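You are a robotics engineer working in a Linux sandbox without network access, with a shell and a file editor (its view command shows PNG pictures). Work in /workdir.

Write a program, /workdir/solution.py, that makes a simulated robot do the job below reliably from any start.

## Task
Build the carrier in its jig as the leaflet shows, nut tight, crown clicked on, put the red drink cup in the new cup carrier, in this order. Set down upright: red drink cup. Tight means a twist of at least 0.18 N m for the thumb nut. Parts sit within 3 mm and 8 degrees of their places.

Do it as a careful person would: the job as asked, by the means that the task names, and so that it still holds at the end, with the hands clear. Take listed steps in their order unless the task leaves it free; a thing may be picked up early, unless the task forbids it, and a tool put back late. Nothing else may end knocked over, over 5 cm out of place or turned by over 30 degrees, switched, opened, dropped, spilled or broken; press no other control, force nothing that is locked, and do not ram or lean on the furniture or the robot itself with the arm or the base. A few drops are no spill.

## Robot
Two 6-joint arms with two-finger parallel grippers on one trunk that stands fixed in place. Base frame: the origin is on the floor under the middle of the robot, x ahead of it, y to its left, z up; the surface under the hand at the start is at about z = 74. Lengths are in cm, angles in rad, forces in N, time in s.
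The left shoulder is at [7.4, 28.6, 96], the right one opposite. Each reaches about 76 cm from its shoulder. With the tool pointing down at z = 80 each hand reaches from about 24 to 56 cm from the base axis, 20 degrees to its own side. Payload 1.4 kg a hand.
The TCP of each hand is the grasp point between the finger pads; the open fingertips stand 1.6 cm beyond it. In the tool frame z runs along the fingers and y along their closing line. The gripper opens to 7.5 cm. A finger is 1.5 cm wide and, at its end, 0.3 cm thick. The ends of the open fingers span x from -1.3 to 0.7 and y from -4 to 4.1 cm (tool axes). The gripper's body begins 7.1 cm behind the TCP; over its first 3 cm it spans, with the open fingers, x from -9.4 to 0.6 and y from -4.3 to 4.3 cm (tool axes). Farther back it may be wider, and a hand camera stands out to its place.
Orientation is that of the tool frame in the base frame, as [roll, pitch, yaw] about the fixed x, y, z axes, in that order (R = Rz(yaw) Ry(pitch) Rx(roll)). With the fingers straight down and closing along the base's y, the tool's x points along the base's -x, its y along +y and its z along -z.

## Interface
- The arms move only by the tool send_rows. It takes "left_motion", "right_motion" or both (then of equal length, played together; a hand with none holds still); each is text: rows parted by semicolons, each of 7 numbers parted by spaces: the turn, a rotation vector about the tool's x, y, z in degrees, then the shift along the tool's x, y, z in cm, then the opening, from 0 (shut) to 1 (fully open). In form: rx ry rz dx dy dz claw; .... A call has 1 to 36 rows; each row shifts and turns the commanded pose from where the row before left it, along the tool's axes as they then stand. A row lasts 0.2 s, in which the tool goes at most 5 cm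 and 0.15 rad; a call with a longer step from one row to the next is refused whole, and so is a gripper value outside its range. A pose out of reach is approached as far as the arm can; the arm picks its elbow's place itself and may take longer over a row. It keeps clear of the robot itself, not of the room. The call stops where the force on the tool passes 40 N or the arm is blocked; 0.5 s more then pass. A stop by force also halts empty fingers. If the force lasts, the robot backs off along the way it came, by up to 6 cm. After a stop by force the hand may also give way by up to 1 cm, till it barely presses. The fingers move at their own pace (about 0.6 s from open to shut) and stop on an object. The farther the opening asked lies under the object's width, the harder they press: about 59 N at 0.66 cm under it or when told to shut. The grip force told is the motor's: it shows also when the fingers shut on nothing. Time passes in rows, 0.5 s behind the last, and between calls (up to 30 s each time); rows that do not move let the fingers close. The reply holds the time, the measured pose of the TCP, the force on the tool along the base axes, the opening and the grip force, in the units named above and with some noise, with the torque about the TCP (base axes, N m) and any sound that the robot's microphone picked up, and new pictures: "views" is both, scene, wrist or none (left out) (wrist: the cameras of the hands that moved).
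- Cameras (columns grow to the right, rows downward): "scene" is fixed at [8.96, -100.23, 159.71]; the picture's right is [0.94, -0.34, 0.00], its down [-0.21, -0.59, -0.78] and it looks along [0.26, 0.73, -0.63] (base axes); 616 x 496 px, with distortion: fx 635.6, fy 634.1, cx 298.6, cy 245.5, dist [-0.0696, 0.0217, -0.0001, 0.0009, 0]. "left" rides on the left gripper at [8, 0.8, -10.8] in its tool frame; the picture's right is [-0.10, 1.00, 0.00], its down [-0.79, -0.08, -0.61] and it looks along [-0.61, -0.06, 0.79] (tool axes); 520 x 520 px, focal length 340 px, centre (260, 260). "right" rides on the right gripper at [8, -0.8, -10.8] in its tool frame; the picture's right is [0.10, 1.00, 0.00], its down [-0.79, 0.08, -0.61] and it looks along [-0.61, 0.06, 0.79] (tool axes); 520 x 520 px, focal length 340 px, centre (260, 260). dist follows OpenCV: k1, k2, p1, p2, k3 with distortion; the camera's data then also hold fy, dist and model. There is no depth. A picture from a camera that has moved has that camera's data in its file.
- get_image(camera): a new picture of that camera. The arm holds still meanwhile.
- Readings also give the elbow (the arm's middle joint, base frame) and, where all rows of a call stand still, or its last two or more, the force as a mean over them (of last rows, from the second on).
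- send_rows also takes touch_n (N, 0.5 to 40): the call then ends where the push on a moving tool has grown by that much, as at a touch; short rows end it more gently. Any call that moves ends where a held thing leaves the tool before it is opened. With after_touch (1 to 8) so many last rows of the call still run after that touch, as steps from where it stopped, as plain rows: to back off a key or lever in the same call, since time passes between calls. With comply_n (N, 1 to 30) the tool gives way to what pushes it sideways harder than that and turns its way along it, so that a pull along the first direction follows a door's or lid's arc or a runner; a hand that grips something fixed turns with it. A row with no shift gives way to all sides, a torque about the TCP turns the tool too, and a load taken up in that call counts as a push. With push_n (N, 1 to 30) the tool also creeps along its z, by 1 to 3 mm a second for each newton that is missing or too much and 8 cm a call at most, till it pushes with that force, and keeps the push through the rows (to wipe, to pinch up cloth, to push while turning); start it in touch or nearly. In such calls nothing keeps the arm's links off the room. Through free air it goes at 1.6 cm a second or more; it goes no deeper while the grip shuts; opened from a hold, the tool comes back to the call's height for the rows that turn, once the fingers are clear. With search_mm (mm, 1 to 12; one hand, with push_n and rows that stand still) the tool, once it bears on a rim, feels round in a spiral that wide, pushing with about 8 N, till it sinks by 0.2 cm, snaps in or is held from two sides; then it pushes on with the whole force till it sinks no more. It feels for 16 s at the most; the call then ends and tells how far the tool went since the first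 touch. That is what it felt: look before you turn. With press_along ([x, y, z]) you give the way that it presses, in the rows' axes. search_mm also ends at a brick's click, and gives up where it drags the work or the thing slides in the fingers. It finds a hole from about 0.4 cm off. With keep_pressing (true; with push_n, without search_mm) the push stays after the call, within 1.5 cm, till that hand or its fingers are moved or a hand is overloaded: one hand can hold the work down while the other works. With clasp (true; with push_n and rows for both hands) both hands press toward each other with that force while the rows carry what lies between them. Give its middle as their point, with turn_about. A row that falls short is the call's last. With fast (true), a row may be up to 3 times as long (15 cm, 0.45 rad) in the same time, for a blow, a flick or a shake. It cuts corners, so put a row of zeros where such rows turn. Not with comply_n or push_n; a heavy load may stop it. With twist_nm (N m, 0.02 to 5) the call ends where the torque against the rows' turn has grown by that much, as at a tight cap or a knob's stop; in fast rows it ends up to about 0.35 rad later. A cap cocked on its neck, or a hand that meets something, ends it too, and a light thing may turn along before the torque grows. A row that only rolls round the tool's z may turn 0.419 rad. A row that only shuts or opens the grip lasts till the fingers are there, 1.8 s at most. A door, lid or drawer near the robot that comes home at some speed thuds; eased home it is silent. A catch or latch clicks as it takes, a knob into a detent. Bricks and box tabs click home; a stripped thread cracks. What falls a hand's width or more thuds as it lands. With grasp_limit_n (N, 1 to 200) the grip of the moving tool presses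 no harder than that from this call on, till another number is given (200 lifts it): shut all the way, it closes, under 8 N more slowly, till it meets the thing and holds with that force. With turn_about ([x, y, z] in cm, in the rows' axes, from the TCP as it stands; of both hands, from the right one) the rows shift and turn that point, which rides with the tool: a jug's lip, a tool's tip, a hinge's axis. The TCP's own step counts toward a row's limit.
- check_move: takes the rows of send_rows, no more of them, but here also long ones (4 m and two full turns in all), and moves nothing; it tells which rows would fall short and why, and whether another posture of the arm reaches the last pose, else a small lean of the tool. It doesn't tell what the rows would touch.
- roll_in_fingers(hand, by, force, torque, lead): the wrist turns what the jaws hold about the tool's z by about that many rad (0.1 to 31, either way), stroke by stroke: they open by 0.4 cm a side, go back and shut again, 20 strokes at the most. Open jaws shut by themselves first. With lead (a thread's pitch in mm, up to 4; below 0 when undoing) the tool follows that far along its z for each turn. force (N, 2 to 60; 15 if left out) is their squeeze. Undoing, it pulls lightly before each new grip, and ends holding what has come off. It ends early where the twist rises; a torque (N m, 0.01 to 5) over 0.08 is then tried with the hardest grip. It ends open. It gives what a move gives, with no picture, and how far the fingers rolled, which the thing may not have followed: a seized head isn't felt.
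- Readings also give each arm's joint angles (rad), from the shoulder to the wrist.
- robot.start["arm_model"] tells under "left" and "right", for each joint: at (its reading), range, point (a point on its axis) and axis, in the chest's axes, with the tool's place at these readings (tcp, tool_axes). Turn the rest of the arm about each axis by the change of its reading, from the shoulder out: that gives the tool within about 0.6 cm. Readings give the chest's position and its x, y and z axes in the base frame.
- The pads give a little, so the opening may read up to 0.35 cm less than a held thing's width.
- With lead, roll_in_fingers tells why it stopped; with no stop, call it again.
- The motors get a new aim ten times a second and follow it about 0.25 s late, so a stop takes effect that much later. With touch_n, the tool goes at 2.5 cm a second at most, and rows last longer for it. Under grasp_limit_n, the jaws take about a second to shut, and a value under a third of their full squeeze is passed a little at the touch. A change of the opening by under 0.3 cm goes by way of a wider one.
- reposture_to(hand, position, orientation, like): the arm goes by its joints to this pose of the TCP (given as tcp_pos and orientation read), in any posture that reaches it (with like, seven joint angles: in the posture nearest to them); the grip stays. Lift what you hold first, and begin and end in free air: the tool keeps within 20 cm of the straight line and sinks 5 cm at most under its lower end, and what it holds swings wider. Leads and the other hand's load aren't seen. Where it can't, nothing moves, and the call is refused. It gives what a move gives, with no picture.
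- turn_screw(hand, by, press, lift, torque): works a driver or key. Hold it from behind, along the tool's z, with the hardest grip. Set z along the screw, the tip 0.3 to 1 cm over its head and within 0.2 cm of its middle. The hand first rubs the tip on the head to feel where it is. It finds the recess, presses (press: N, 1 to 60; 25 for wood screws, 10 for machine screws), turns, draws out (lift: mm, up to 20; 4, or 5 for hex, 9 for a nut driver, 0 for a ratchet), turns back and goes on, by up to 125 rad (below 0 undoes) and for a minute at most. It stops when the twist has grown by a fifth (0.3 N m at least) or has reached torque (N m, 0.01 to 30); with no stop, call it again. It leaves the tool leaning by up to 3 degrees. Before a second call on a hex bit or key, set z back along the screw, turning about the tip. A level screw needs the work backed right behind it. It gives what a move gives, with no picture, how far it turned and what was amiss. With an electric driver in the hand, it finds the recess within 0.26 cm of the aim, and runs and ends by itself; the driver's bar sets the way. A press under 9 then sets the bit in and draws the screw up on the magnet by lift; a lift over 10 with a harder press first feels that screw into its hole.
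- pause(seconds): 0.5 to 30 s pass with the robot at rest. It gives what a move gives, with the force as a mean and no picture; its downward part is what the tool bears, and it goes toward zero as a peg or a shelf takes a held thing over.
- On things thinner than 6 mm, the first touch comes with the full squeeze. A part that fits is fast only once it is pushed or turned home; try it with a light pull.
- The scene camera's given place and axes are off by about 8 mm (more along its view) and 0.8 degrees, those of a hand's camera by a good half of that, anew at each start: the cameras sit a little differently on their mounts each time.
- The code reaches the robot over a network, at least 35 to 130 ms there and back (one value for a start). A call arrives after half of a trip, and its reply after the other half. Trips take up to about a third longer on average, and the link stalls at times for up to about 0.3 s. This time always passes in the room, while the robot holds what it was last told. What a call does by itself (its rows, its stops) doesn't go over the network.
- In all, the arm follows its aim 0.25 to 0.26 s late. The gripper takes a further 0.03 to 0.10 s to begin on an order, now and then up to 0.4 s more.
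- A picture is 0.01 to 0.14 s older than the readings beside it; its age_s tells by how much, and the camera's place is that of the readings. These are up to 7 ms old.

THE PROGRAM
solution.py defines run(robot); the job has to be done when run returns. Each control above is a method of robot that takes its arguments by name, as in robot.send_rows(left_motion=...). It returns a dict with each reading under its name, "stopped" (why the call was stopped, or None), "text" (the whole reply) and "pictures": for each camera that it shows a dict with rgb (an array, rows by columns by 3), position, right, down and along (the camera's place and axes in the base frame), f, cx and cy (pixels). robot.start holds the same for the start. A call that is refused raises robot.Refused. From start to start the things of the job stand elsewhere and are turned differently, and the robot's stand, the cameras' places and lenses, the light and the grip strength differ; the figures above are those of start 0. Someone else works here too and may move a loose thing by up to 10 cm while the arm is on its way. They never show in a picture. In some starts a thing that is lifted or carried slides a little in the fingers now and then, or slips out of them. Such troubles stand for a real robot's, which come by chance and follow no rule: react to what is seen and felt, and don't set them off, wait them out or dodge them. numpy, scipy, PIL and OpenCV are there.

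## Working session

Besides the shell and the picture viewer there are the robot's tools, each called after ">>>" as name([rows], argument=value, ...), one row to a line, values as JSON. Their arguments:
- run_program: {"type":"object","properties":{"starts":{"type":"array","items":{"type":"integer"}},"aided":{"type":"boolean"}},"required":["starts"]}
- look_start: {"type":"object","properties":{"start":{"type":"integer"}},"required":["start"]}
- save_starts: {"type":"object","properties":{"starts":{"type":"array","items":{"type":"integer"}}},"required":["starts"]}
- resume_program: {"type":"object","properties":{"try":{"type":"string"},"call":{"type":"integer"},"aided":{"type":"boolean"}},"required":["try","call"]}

Start 0 reads:
clock: 0.0
left_tcp_pos: [26.59, 5.28, 95.91]
left_orientation: [-3.114, 0.002, 3.129]
left_force: [0.4, -1.0, 0.3]
left_torque: [-0.01, 0.0, -0.01]
left_width: 7.52
left_grip_force: 0.0
left_joint angles: [0.771, 0.288, 0.0, 1.578, 1.255, 1.552, 0.759]
left_elbow: [12.82, 23.41, 121.29]
right_tcp_pos: [34.22, -26.69, 95.65]
right_orientation: [3.119, 0.005, -3.131]
right_force: [-1.5, -0.5, 0.3]
right_torque: [-0.01, -0.05, -0.03]
right_width: 7.52
right_grip_force: 0.0
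right_joint angles: [0.093, 0.209, 0.0, 1.688, 1.237, 1.55, 0.08]
right_elbow: [13.39, -29.3, 121.8]
chest position: [0.0, -0.01, 96.0]
chest axes: [[1.0, -0.0004, 0.0], [0.0004, 1.0, 0.0], [0.0, 0.0, 1.0]]
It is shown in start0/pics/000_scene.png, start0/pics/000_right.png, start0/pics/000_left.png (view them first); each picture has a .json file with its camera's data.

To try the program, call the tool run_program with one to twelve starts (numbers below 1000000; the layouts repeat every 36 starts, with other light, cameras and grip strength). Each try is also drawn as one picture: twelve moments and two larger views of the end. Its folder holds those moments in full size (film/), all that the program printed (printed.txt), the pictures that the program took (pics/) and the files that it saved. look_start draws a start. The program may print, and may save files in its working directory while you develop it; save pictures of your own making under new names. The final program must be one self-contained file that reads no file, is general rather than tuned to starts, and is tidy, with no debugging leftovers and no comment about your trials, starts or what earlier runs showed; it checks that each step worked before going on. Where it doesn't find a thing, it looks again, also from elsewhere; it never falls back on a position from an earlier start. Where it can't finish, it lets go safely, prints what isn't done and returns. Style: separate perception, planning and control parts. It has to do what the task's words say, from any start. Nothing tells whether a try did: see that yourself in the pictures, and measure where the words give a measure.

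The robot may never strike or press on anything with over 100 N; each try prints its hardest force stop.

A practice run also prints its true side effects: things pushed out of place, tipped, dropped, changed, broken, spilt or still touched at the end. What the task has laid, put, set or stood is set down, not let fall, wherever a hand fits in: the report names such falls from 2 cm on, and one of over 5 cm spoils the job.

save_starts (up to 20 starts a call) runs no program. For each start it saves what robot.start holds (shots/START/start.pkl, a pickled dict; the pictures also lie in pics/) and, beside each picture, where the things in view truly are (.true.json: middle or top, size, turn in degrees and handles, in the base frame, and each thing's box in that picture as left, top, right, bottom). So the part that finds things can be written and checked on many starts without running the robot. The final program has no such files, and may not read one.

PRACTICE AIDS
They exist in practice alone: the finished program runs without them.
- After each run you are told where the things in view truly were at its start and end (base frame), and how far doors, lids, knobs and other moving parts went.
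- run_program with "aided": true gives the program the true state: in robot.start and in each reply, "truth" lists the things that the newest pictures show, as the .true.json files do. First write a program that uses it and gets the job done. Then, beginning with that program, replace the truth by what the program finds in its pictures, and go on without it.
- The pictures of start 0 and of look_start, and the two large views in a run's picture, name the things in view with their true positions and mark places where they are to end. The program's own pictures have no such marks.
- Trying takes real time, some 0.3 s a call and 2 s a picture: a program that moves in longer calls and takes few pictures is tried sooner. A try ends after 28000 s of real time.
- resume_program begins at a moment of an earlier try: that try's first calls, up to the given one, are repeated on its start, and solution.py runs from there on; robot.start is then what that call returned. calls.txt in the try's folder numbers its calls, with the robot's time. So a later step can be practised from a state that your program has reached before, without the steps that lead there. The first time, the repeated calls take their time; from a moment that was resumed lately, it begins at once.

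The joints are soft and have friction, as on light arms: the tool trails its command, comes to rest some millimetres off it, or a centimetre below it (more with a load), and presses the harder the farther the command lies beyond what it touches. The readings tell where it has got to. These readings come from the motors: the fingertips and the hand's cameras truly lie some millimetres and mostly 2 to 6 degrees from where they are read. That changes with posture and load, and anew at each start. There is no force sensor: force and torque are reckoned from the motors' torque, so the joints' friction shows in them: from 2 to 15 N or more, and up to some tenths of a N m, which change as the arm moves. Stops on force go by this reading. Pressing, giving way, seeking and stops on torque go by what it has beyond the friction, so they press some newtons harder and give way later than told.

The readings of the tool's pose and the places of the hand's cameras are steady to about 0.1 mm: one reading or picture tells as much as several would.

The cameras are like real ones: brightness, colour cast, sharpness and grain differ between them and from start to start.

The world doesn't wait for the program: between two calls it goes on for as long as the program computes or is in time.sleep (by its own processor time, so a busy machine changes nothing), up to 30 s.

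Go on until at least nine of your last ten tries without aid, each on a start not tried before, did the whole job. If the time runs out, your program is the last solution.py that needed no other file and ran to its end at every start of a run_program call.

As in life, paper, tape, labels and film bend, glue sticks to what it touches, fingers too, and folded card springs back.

```bash
cd /workdir; ls -laR . | head -50; for f in start0/pics/*.json; do echo $f; cat $f; echo; done; nproc; free -g; python3 -V; pip list 2>/dev/null
```

```text
.:
total 16
drwxr-xr-x  4 agent agent 4096 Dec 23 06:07 .
drwxr-xr-x 22 root  root  4096 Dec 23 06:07 ..
drwxr-xr-x  2 agent agent 4096 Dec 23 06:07 pics
drwxr-xr-x  3 agent agent 4096 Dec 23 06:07 start0

./pics:
total 8
drwxr-xr-x 2 agent agent 4096 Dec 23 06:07 .
drwxr-xr-x 4 agent agent 4096 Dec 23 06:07 ..

./start0:
total 12
drwxr-xr-x 3 agent agent 4096 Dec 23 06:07 .
drwxr-xr-x 4 agent agent 4096 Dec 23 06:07 ..
drwxr-xr-x 2 agent agent 4096 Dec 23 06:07 pics

./start0/pics:
total 1208
drwxr-xr-x 2 agent agent   4096 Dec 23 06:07 .
drwxr-xr-x 3 agent agent   4096 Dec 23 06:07 ..
-rw-r--r-- 1 agent agent    196 Jan  1  1970 000_left.json
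-rw-r--r-- 1 agent agent 312480 Jan  1  1970 000_left.png
-rw-r--r-- 1 agent agent    196 Jan  1  1970 000_right.json
-rw-r--r-- 1 agent agent 414119 Jan  1  1970 000_right.png
-rw-r--r-- 1 agent agent    276 Jan  1  1970 000_scene.json
-rw-r--r-- 1 agent agent 480787 Jan  1  1970 000_scene.png
start0/pics/000_left.json
{"position": [18.63, 6.45, 106.64], "right": [0.1092, 0.9936, -0.0278], "down": [0.7857, -0.0692, 0.6146], "along": [0.6088, -0.0891, -0.7883], "f": 340.0, "cx": 260.0, "cy": 260.0, "age_s": 0.04}
start0/pics/000_right.json
{"position": [26.23, -27.79, 106.36], "right": [-0.1085, 0.9938, 0.021], "down": [0.7831, 0.0725, 0.6176], "along": [0.6124, 0.0834, -0.7861], "f": 340.0, "cx": 260.0, "cy": 260.0, "age_s": 0.024}
start0/pics/000_scene.json
{"position": [8.96, -100.23, 159.71], "right": [0.9405, -0.3398, 0.0], "down": [-0.2131, -0.5899, -0.7789], "along": [0.2646, 0.7325, -0.6272], "f": 635.6, "cx": 298.6, "cy": 245.5, "fy": 634.1, "dist": [-0.0696, 0.0217, -0.0001, 0.0009, 0], "model": "radial", "age_s": 0.043}
2
               total        used        free      shared  buff/cache   available
Mem:               3           0           3           0           0           3
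Swap:              0           0           0
Python 3.13.15
```

View /workdir/start0/pics/000_scene.png

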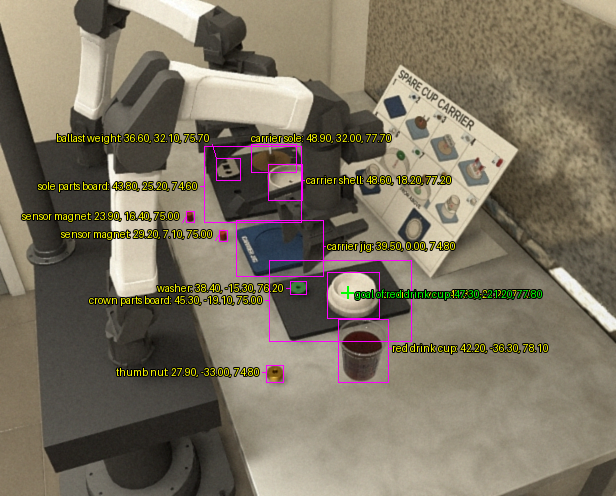

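View /workdir/start0/pics/000_right.png

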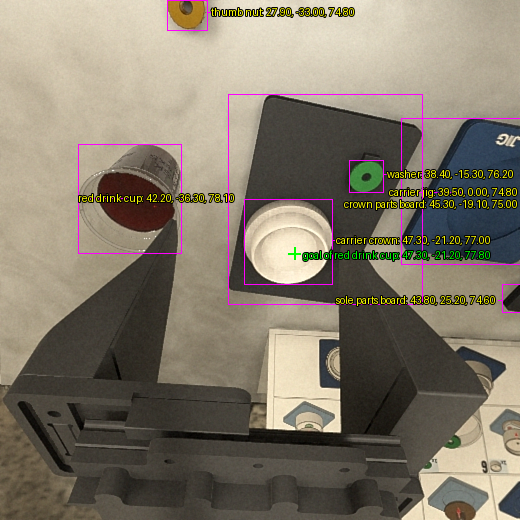

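View /workdir/start0/pics/000_left.png

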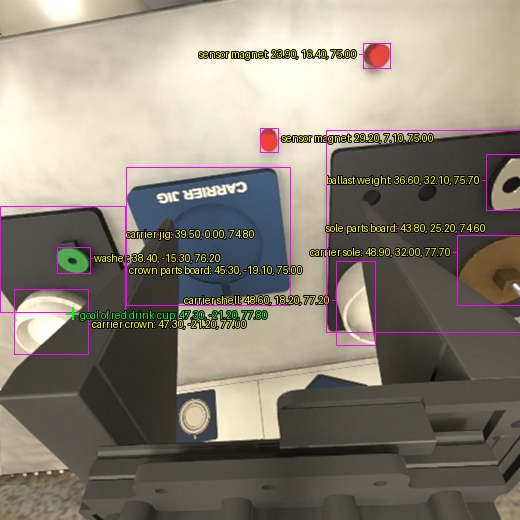

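>>> save_starts(starts=[0,1,2,3,4,5,6,7,8,9,10,11,12,13,14,15,16,17])

```text
shots/0: start.pkl, pics/000_scene.true.json, pics/000_right.true.json, pics/000_left.true.json
shots/1: start.pkl, pics/000_scene.true.json, pics/000_right.true.json, pics/000_left.true.json
shots/2: start.pkl, pics/000_scene.true.json, pics/000_right.true.json, pics/000_left.true.json
shots/3: start.pkl, pics/000_scene.true.json, pics/000_right.true.json, pics/000_left.true.json
shots/4: start.pkl, pics/000_scene.true.json, pics/000_right.true.json, pics/000_left.true.json
shots/5: start.pkl, pics/000_scene.true.json, pics/000_right.true.json, pics/000_left.true.json
shots/6: start.pkl, pics/000_scene.true.json, pics/000_right.true.json, pics/000_left.true.json
shots/7: start.pkl, pics/000_scene.true.json, pics/000_right.true.json, pics/000_left.true.json
shots/8: start.pkl, pics/000_scene.true.json, pics/000_right.true.json, pics/000_left.true.json
shots/9: start.pkl, pics/000_scene.true.json, pics/000_right.true.json, pics/000_left.true.json
shots/10: start.pkl, pics/000_scene.true.json, pics/000_right.true.json, pics/000_left.true.json
shots/11: start.pkl, pics/000_scene.true.json, pics/000_right.true.json, pics/000_left.true.json
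shots/12: start.pkl, pics/000_scene.true.json, pics/000_right.true.json, pics/000_left.true.json
shots/13: start.pkl, pics/000_scene.true.json, pics/000_right.true.json, pics/000_left.true.json
shots/14: start.pkl, pics/000_scene.true.json, pics/000_right.true.json, pics/000_left.true.json
shots/15: start.pkl, pics/000_scene.true.json, pics/000_right.true.json, pics/000_left.true.json
shots/16: start.pkl, pics/000_scene.true.json, pics/000_right.true.json, pics/000_left.true.json
shots/17: start.pkl, pics/000_scene.true.json, pics/000_right.true.json, pics/000_left.true.json
```

>>> look_start(start=1)

```text
clock: 0.0
left_tcp_pos: [32.28, 23.04, 101.91]
left_orientation: [-3.133, 0.014, 3.133]
left_force: [0.1, 0.2, -0.2]
left_torque: [0.01, -0.02, -0.03]
left_width: 7.51
left_grip_force: 0.1
left_joint angles: [0.222, 0.159, 0.0, 1.496, 1.471, 1.564, 0.213]
left_elbow: [11.99, 28.6, 122.11]
right_tcp_pos: [31.7, -9.87, 95.69]
right_orientation: [3.119, 0.002, -3.126]
right_force: [-0.2, -0.7, -0.9]
right_torque: [0.02, -0.03, -0.01]
right_width: 7.51
right_grip_force: 0.1
right_joint angles: [0.581, 0.337, 0.0, 1.522, 1.269, 1.552, 0.567]
right_elbow: [14.99, -24.1, 120.9]
chest position: [-0.0, -0.01, 95.98]
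chest axes: [[1.0, 0.0, 0.0], [0.0, 1.0, 0.0], [0.0, 0.0, 1.0]]
pictures: runs/002_start1/pics/000_scene.png, runs/002_start1/pics/000_right.png, runs/002_start1/pics/000_left.png
```

```bash
cd /workdir; cat shots/0/pics/000_scene.true.json; echo; python3 -c "
import pickle
d=pickle.load(open('shots/0/start.pkl','rb'))
for k,v in d.items():
    if k=='pictures':
        for c,p in v.items(): print(c,{a:(b if a!='rgb' else b.shape) for a,b in p.items()})
    else: print(k,repr(v))
"; python3 -c "import numpy,scipy,cv2,PIL;print(numpy.__version__,scipy.__version__,cv2.__version__,PIL.__version__)"
```

```text
{"time_s": 0.0, "things": [{"name": "carrier jig", "centre": [39.5, 0.0, 74.8], "size": [15.0, 15.0, 1.6], "yaw": -90.0, "tilt": 0, "foot_top_z": [74.0, 75.5], "box": [236, 220, 323, 276]}, {"name": "carrier sole", "centre": [48.9, 32.0, 77.7], "size": [10.1, 11.6, 5.1], "yaw": -93.0, "tilt": 0, "foot_top_z": [75.2, 80.3], "box": [251, 144, 296, 172]}, {"name": "ballast weight", "centre": [36.6, 32.1, 75.7], "size": [8.6, 5.2, 1.0], "yaw": -93.0, "tilt": 0, "foot_top_z": [75.2, 76.2], "box": [216, 158, 240, 180]}, {"name": "sensor magnet", "centre": [23.9, 16.4, 75.0], "size": [1.6, 1.6, 2.0], "yaw": 127.0, "tilt": 0, "foot_top_z": [74.0, 76.0], "box": [186, 211, 194, 222]}, {"name": "sensor magnet", "centre": [29.2, 7.1, 75.0], "size": [1.6, 1.6, 2.0], "yaw": -147.0, "tilt": 0, "foot_top_z": [74.0, 76.0], "box": [219, 230, 227, 241]}, {"name": "carrier shell", "centre": [48.6, 18.2, 77.2], "size": [10.7, 10.7, 4.0], "yaw": -93.0, "tilt": 0, "foot_top_z": [75.2, 79.2], "box": [268, 164, 302, 200]}, {"name": "washer", "centre": [38.4, -15.3, 76.2], "size": [3.2, 3.2, 0.4], "yaw": -92.0, "tilt": 0, "foot_top_z": [76.0, 76.4], "box": [290, 281, 306, 294]}, {"name": "thumb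 nut", "centre": [27.9, -33.0, 74.8], "size": [2.7, 2.7, 1.6], "yaw": 20.0, "tilt": 0, "foot_top_z": [74.0, 75.6], "box": [266, 365, 283, 382]}, {"name": "carrier crown", "centre": [47.3, -21.2, 77.0], "size": [9.7, 9.5, 3.6], "yaw": -162.0, "tilt": 0, "foot_top_z": [75.2, 78.8], "box": [327, 272, 379, 318]}, {"name": "red drink cup", "centre": [42.2, -36.3, 78.1], "size": [7.7, 7.5, 8.2], "yaw": -87.0, "tilt": 0, "foot_top_z": [74.0, 82.2], "box": [338, 319, 388, 382]}, {"name": "new cup carrier", "top": [47.3, -21.2, 77.8], "size": [6.6, 6.6], "yaw": -162.0}, {"name": "crown parts board", "centre": [45.3, -19.1, 75.0], "size": [15.0, 24.0, 2.0], "yaw": -92.0, "tilt": 0, "foot_top_z": [74.0, 76.0], "box": [269, 260, 411, 341]}, {"name": "sole parts board", "centre": [43.8, 25.2, 74.6], "size": [26.0, 24.0, 1.2], "yaw": -93.0, "tilt": 0, "foot_top_z": [74.0, 75.2], "box": [204, 146, 301, 222]}]}
stopped None
text 'clock: 0.0\nleft_tcp_pos: [26.59, 5.28, 95.91]\nleft_orientation: [-3.114, 0.002, 3.129]\nleft_force: [0.4, -1.0, 0.3]\nleft_torque: [-0.01, 0.0, -0.01]\nleft_width: 7.52\nleft_grip_force: 0.0\nleft_joint angles: [0.771, 0.288, 0.0, 1.578, 1.255, 1.552, 0.759]\nleft_elbow: [12.82, 23.41, 121.29]\nright_tcp_pos: [34.22, -26.69, 95.65]\nright_orientation: [3.119, 0.005, -3.131]\nright_force: [-1.5, -0.5, 0.3]\nright_torque: [-0.01, -0.05, -0.03]\nright_width: 7.52\nright_grip_force: 0.0\nright_joint angles: [0.093, 0.209, 0.0, 1.688, 1.237, 1.55, 0.08]\nright_elbow: [13.39, -29.3, 121.8]\nchest position: [0.0, -0.01, 96.0]\nchest axes: [[1.0, -0.0004, 0.0], [0.0004, 1.0, 0.0], [0.0, 0.0, 1.0]]'
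clock 0.0
left_tcp_pos [26.59, 5.28, 95.91]
left_orientation [-3.114, 0.002, 3.129]
left_force [0.4, -1.0, 0.3]
left_torque [-0.01, 0.0, -0.01]
left_width 7.52
left_grip_force 0.0
left_joint angles [0.771, 0.288, 0.0, 1.578, 1.255, 1.552, 0.759]
left_elbow [12.82, 23.41, 121.29]
right_tcp_pos [34.22, -26.69, 95.65]
right_orientation [3.119, 0.005, -3.131]
right_force [-1.5, -0.5, 0.3]
right_torque [-0.01, -0.05, -0.03]
right_width 7.52
right_grip_force 0.0
right_joint angles [0.093, 0.209, 0.0, 1.688, 1.237, 1.55, 0.08]
right_elbow [13.39, -29.3, 121.8]
chest position [0.0, -0.01, 96.0]
chest axes [[1.0, -0.0004, 0.0], [0.0004, 1.0, 0.0], [0.0, 0.0, 1.0]]
scene {'position': array([   8.96, -100.23,  159.71]), 'right': array([ 0.9405, -0.3398,  0.    ]), 'down': array([-0.2131, -0.5899, -0.7789]), 'along': array([ 0.2646,  0.7325, -0.6272]), 'f': 635.6, 'cx': 298.6, 'cy': 245.5, 'fy': 634.1, 'dist': array([-0.0696,  0.0217, -0.0001,  0.0009,  0.    ]), 'model': 'radial', 'age_s': 0.043, 'rgb': (496, 616, 3)}
right {'position': array([ 26.23, -27.79, 106.36]), 'right': array([-0.1085,  0.9938,  0.021 ]), 'down': array([0.7831, 0.0725, 0.6176]), 'along': array([ 0.6124,  0.0834, -0.7861]), 'f': 340.0, 'cx': 260.0, 'cy': 260.0, 'age_s': 0.024, 'rgb': (520, 520, 3)}
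left {'position': array([ 18.63,   6.45, 106.64]), 'right': array([ 0.1092,  0.9936, -0.0278]), 'down': array([ 0.7857, -0.0692,  0.6146]), 'along': array([ 0.6088, -0.0891, -0.7883]), 'f': 340.0, 'cx': 260.0, 'cy': 260.0, 'age_s': 0.04, 'rgb': (520, 520, 3)}
arm_model {'left': {'at': [0.77161, 0.28815, 0.0, 1.5776, 1.25576, 1.55177, 0.75939], 'range': [[-2.58309, 3.01942], [-1.53589, 2.05949], [0.0, 0.0], [0.03491, 3.05433], [-1.53589, 1.53589], [0.03491, 3.10669], [-2.05949, 2.05949]], 'point': [[6.0, 30.0, -4.09], [7.43, 28.6, 0.0], [7.43, 28.6, 0.0], [12.81, 23.37, 25.31], [30.86, 5.81, 23.93], [33.8, 2.95, 16.61], [30.98, 5.61, 13.0]], 'axis': [[0.0, 0.0, -1.0], [0.6973, 0.7168, 0.0], [0.0, 0.0, 0.0], [0.6973, 0.7168, 0.0], [0.6973, 0.7168, 0.0], [0.7166, -0.6971, 0.0201], [-0.0012, 0.0276, 0.9996]], 'slides': [False, False, False, False, False, False, False], 'tcp': [26.59, 5.3, -0.1], 'tool_axes': [[-0.9999, 0.0124, -0.0016], [0.0124, 0.9995, -0.0276], [0.0012, -0.0276, -0.9996]]}, 'right': {'at': [0.09163, 0.20874, 0.0, 1.68704, 1.23796, 1.54898, 0.08116], 'range': [[-2.58309, 3.01942], [-1.53589, 2.05949], [0.0, 0.0], [0.03491, 3.05433], [-1.53589, 1.53589], [0.03491, 3.10669], [-2.05949, 2.05949]], 'point': [[6.0, -30.0, -4.09], [7.99, -29.81, 0.0], [7.99, -29.81, 0.0], [13.44, -29.31, 25.83], [38.47, -27.01, 23.69], [42.46, -26.65, 16.32], [38.55, -26.93, 12.76]], 'axis': [[0.0, 0.0, 1.0], [-0.0915, 0.9958, 0.0], [0.0, 0.0, 0.0], [-0.0915, 0.9958, 0.0], [-0.0915, 0.9958, 0.0], [-0.9958, -0.0915, -0.0077], [0.0057, 0.0224, -0.9997]], 'slides': [False, False, False, False, False, False, False], 'tcp': [34.22, -26.69, -0.36], 'tool_axes': [[-0.9999, -0.0106, -0.006], [-0.0107, 0.9997, 0.0223], [0.0057, 0.0224, -0.9997]]}}
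2.3.5 1.16.1 4.12.0 12.3.0
```

View /workdir/runs/002_start1/pics/000_scene.png

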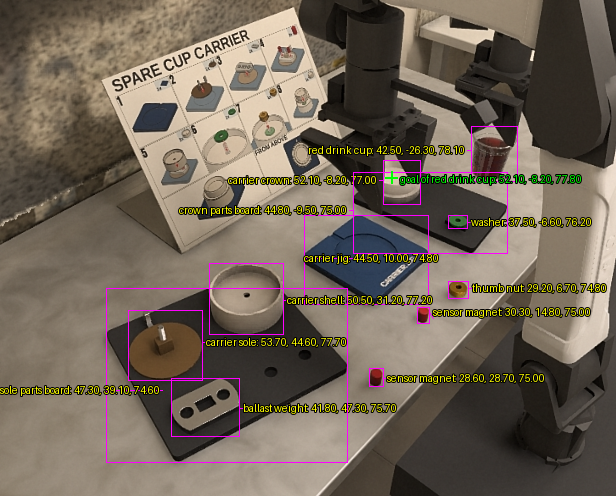

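>>> save_starts(starts=[18,19,20,21,22,23,24,25,26,27,28,29,30,31,32,33,34,35])

```text
shots/18: start.pkl, pics/000_scene.true.json, pics/000_right.true.json, pics/000_left.true.json
shots/19: start.pkl, pics/000_scene.true.json, pics/000_right.true.json, pics/000_left.true.json
shots/20: start.pkl, pics/000_scene.true.json, pics/000_right.true.json, pics/000_left.true.json
shots/21: start.pkl, pics/000_scene.true.json, pics/000_right.true.json, pics/000_left.true.json
shots/22: start.pkl, pics/000_scene.true.json, pics/000_right.true.json, pics/000_left.true.json
shots/23: start.pkl, pics/000_scene.true.json, pics/000_right.true.json, pics/000_left.true.json
shots/24: start.pkl, pics/000_scene.true.json, pics/000_right.true.json, pics/000_left.true.json
shots/25: start.pkl, pics/000_scene.true.json, pics/000_right.true.json, pics/000_left.true.json
shots/26: start.pkl, pics/000_scene.true.json, pics/000_right.true.json, pics/000_left.true.json
shots/27: start.pkl, pics/000_scene.true.json, pics/000_right.true.json, pics/000_left.true.json
shots/28: start.pkl, pics/000_scene.true.json, pics/000_right.true.json, pics/000_left.true.json
shots/29: start.pkl, pics/000_scene.true.json, pics/000_right.true.json, pics/000_left.true.json
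shots/30: start.pkl, pics/000_scene.true.json, pics/000_right.true.json, pics/000_left.true.json
shots/31: start.pkl, pics/000_scene.true.json, pics/000_right.true.json, pics/000_left.true.json
shots/32: start.pkl, pics/000_scene.true.json, pics/000_right.true.json, pics/000_left.true.json
shots/33: start.pkl, pics/000_scene.true.json, pics/000_right.true.json, pics/000_left.true.json
shots/34: start.pkl, pics/000_scene.true.json, pics/000_right.true.json, pics/000_left.true.json
shots/35: start.pkl, pics/000_scene.true.json, pics/000_right.true.json, pics/000_left.true.json
```

```bash
cd /workdir; mkdir -p dev; cat > dev/tab.py <<'E'
import json,pickle,glob,numpy as np
for s in range(36):
    th={}
    for c in ['scene','left','right']:
        for t in json.load(open(f'shots/{s}/pics/000_{c}.true.json'))['things']:
            k=t['name']
            p=t.get('centre',t.get('top'))
            th.setdefault(k,{})[tuple(p)]=t
    d=pickle.load(open(f'shots/{s}/start.pkl','rb'))
    print('START',s,'cam',d['scene']['position'],d['scene']['f'],d['scene']['rgb'].shape,'L',d['left_tcp_pos'],'R',d['right_tcp_pos'],'chest',d['chest position'], d['left']['f'])
    print('  '+' | '.join(f"{k.replace('carrier ','').replace(' parts board','B').replace('sensor ','')} {p[0]},{p[1]},{p[2]} y{t['yaw']:.0f}" for k,v in th.items() for p,t in v.items() if k!='new cup carrier'))
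E
python3 dev/tab.py
```

```text
Traceback (most recent call last):
  File "/workdir/dev/tab.py", line 10, in <module>
    print('START',s,'cam',d['scene']['position'],d['scene']['f'],d['scene']['rgb'].shape,'L',d['left_tcp_pos'],'R',d['right_tcp_pos'],'chest',d['chest position'], d['left']['f'])
                          ~^^^^^^^^^
KeyError: 'scene'
```

```bash
cd /workdir; cat > dev/mont.py <<'E'
import sys,cv2,numpy as np
def mont(files,out,cols=3,w=600,labels=None):
    ims=[]
    for i,f in enumerate(files):
        im=cv2.imread(f) if isinstance(f,str) else f
        h=int(im.shape[0]*w/im.shape[1]); im=cv2.resize(im,(w,h),interpolation=cv2.INTER_AREA if w<im.shape[1] else cv2.INTER_CUBIC)
        cv2.putText(im,labels[i] if labels else (f[-28:] if isinstance(f,str) else str(i)),(4,16),0,0.5,(0,255,255),1)
        ims.append(im)
    H=max(i.shape[0] for i in ims)
    rows=(len(ims)+cols-1)//cols
    M=np.zeros((rows*H,cols*w,3),np.uint8)
    for i,im in enumerate(ims): M[i//cols*H:i//cols*H+im.shape[0],i%cols*w:i%cols*w+w]=im
    cv2.imwrite(out,M)
if __name__=='__main__':
    mont(sys.argv[4:],sys.argv[1],int(sys.argv[2]),int(sys.argv[3]))
E
python3 dev/mont.py dev/m1.png 4 480 $(for s in $(seq 0 11); do echo shots/$s/pics/000_scene.png; done)
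```

```text
(no output)
```

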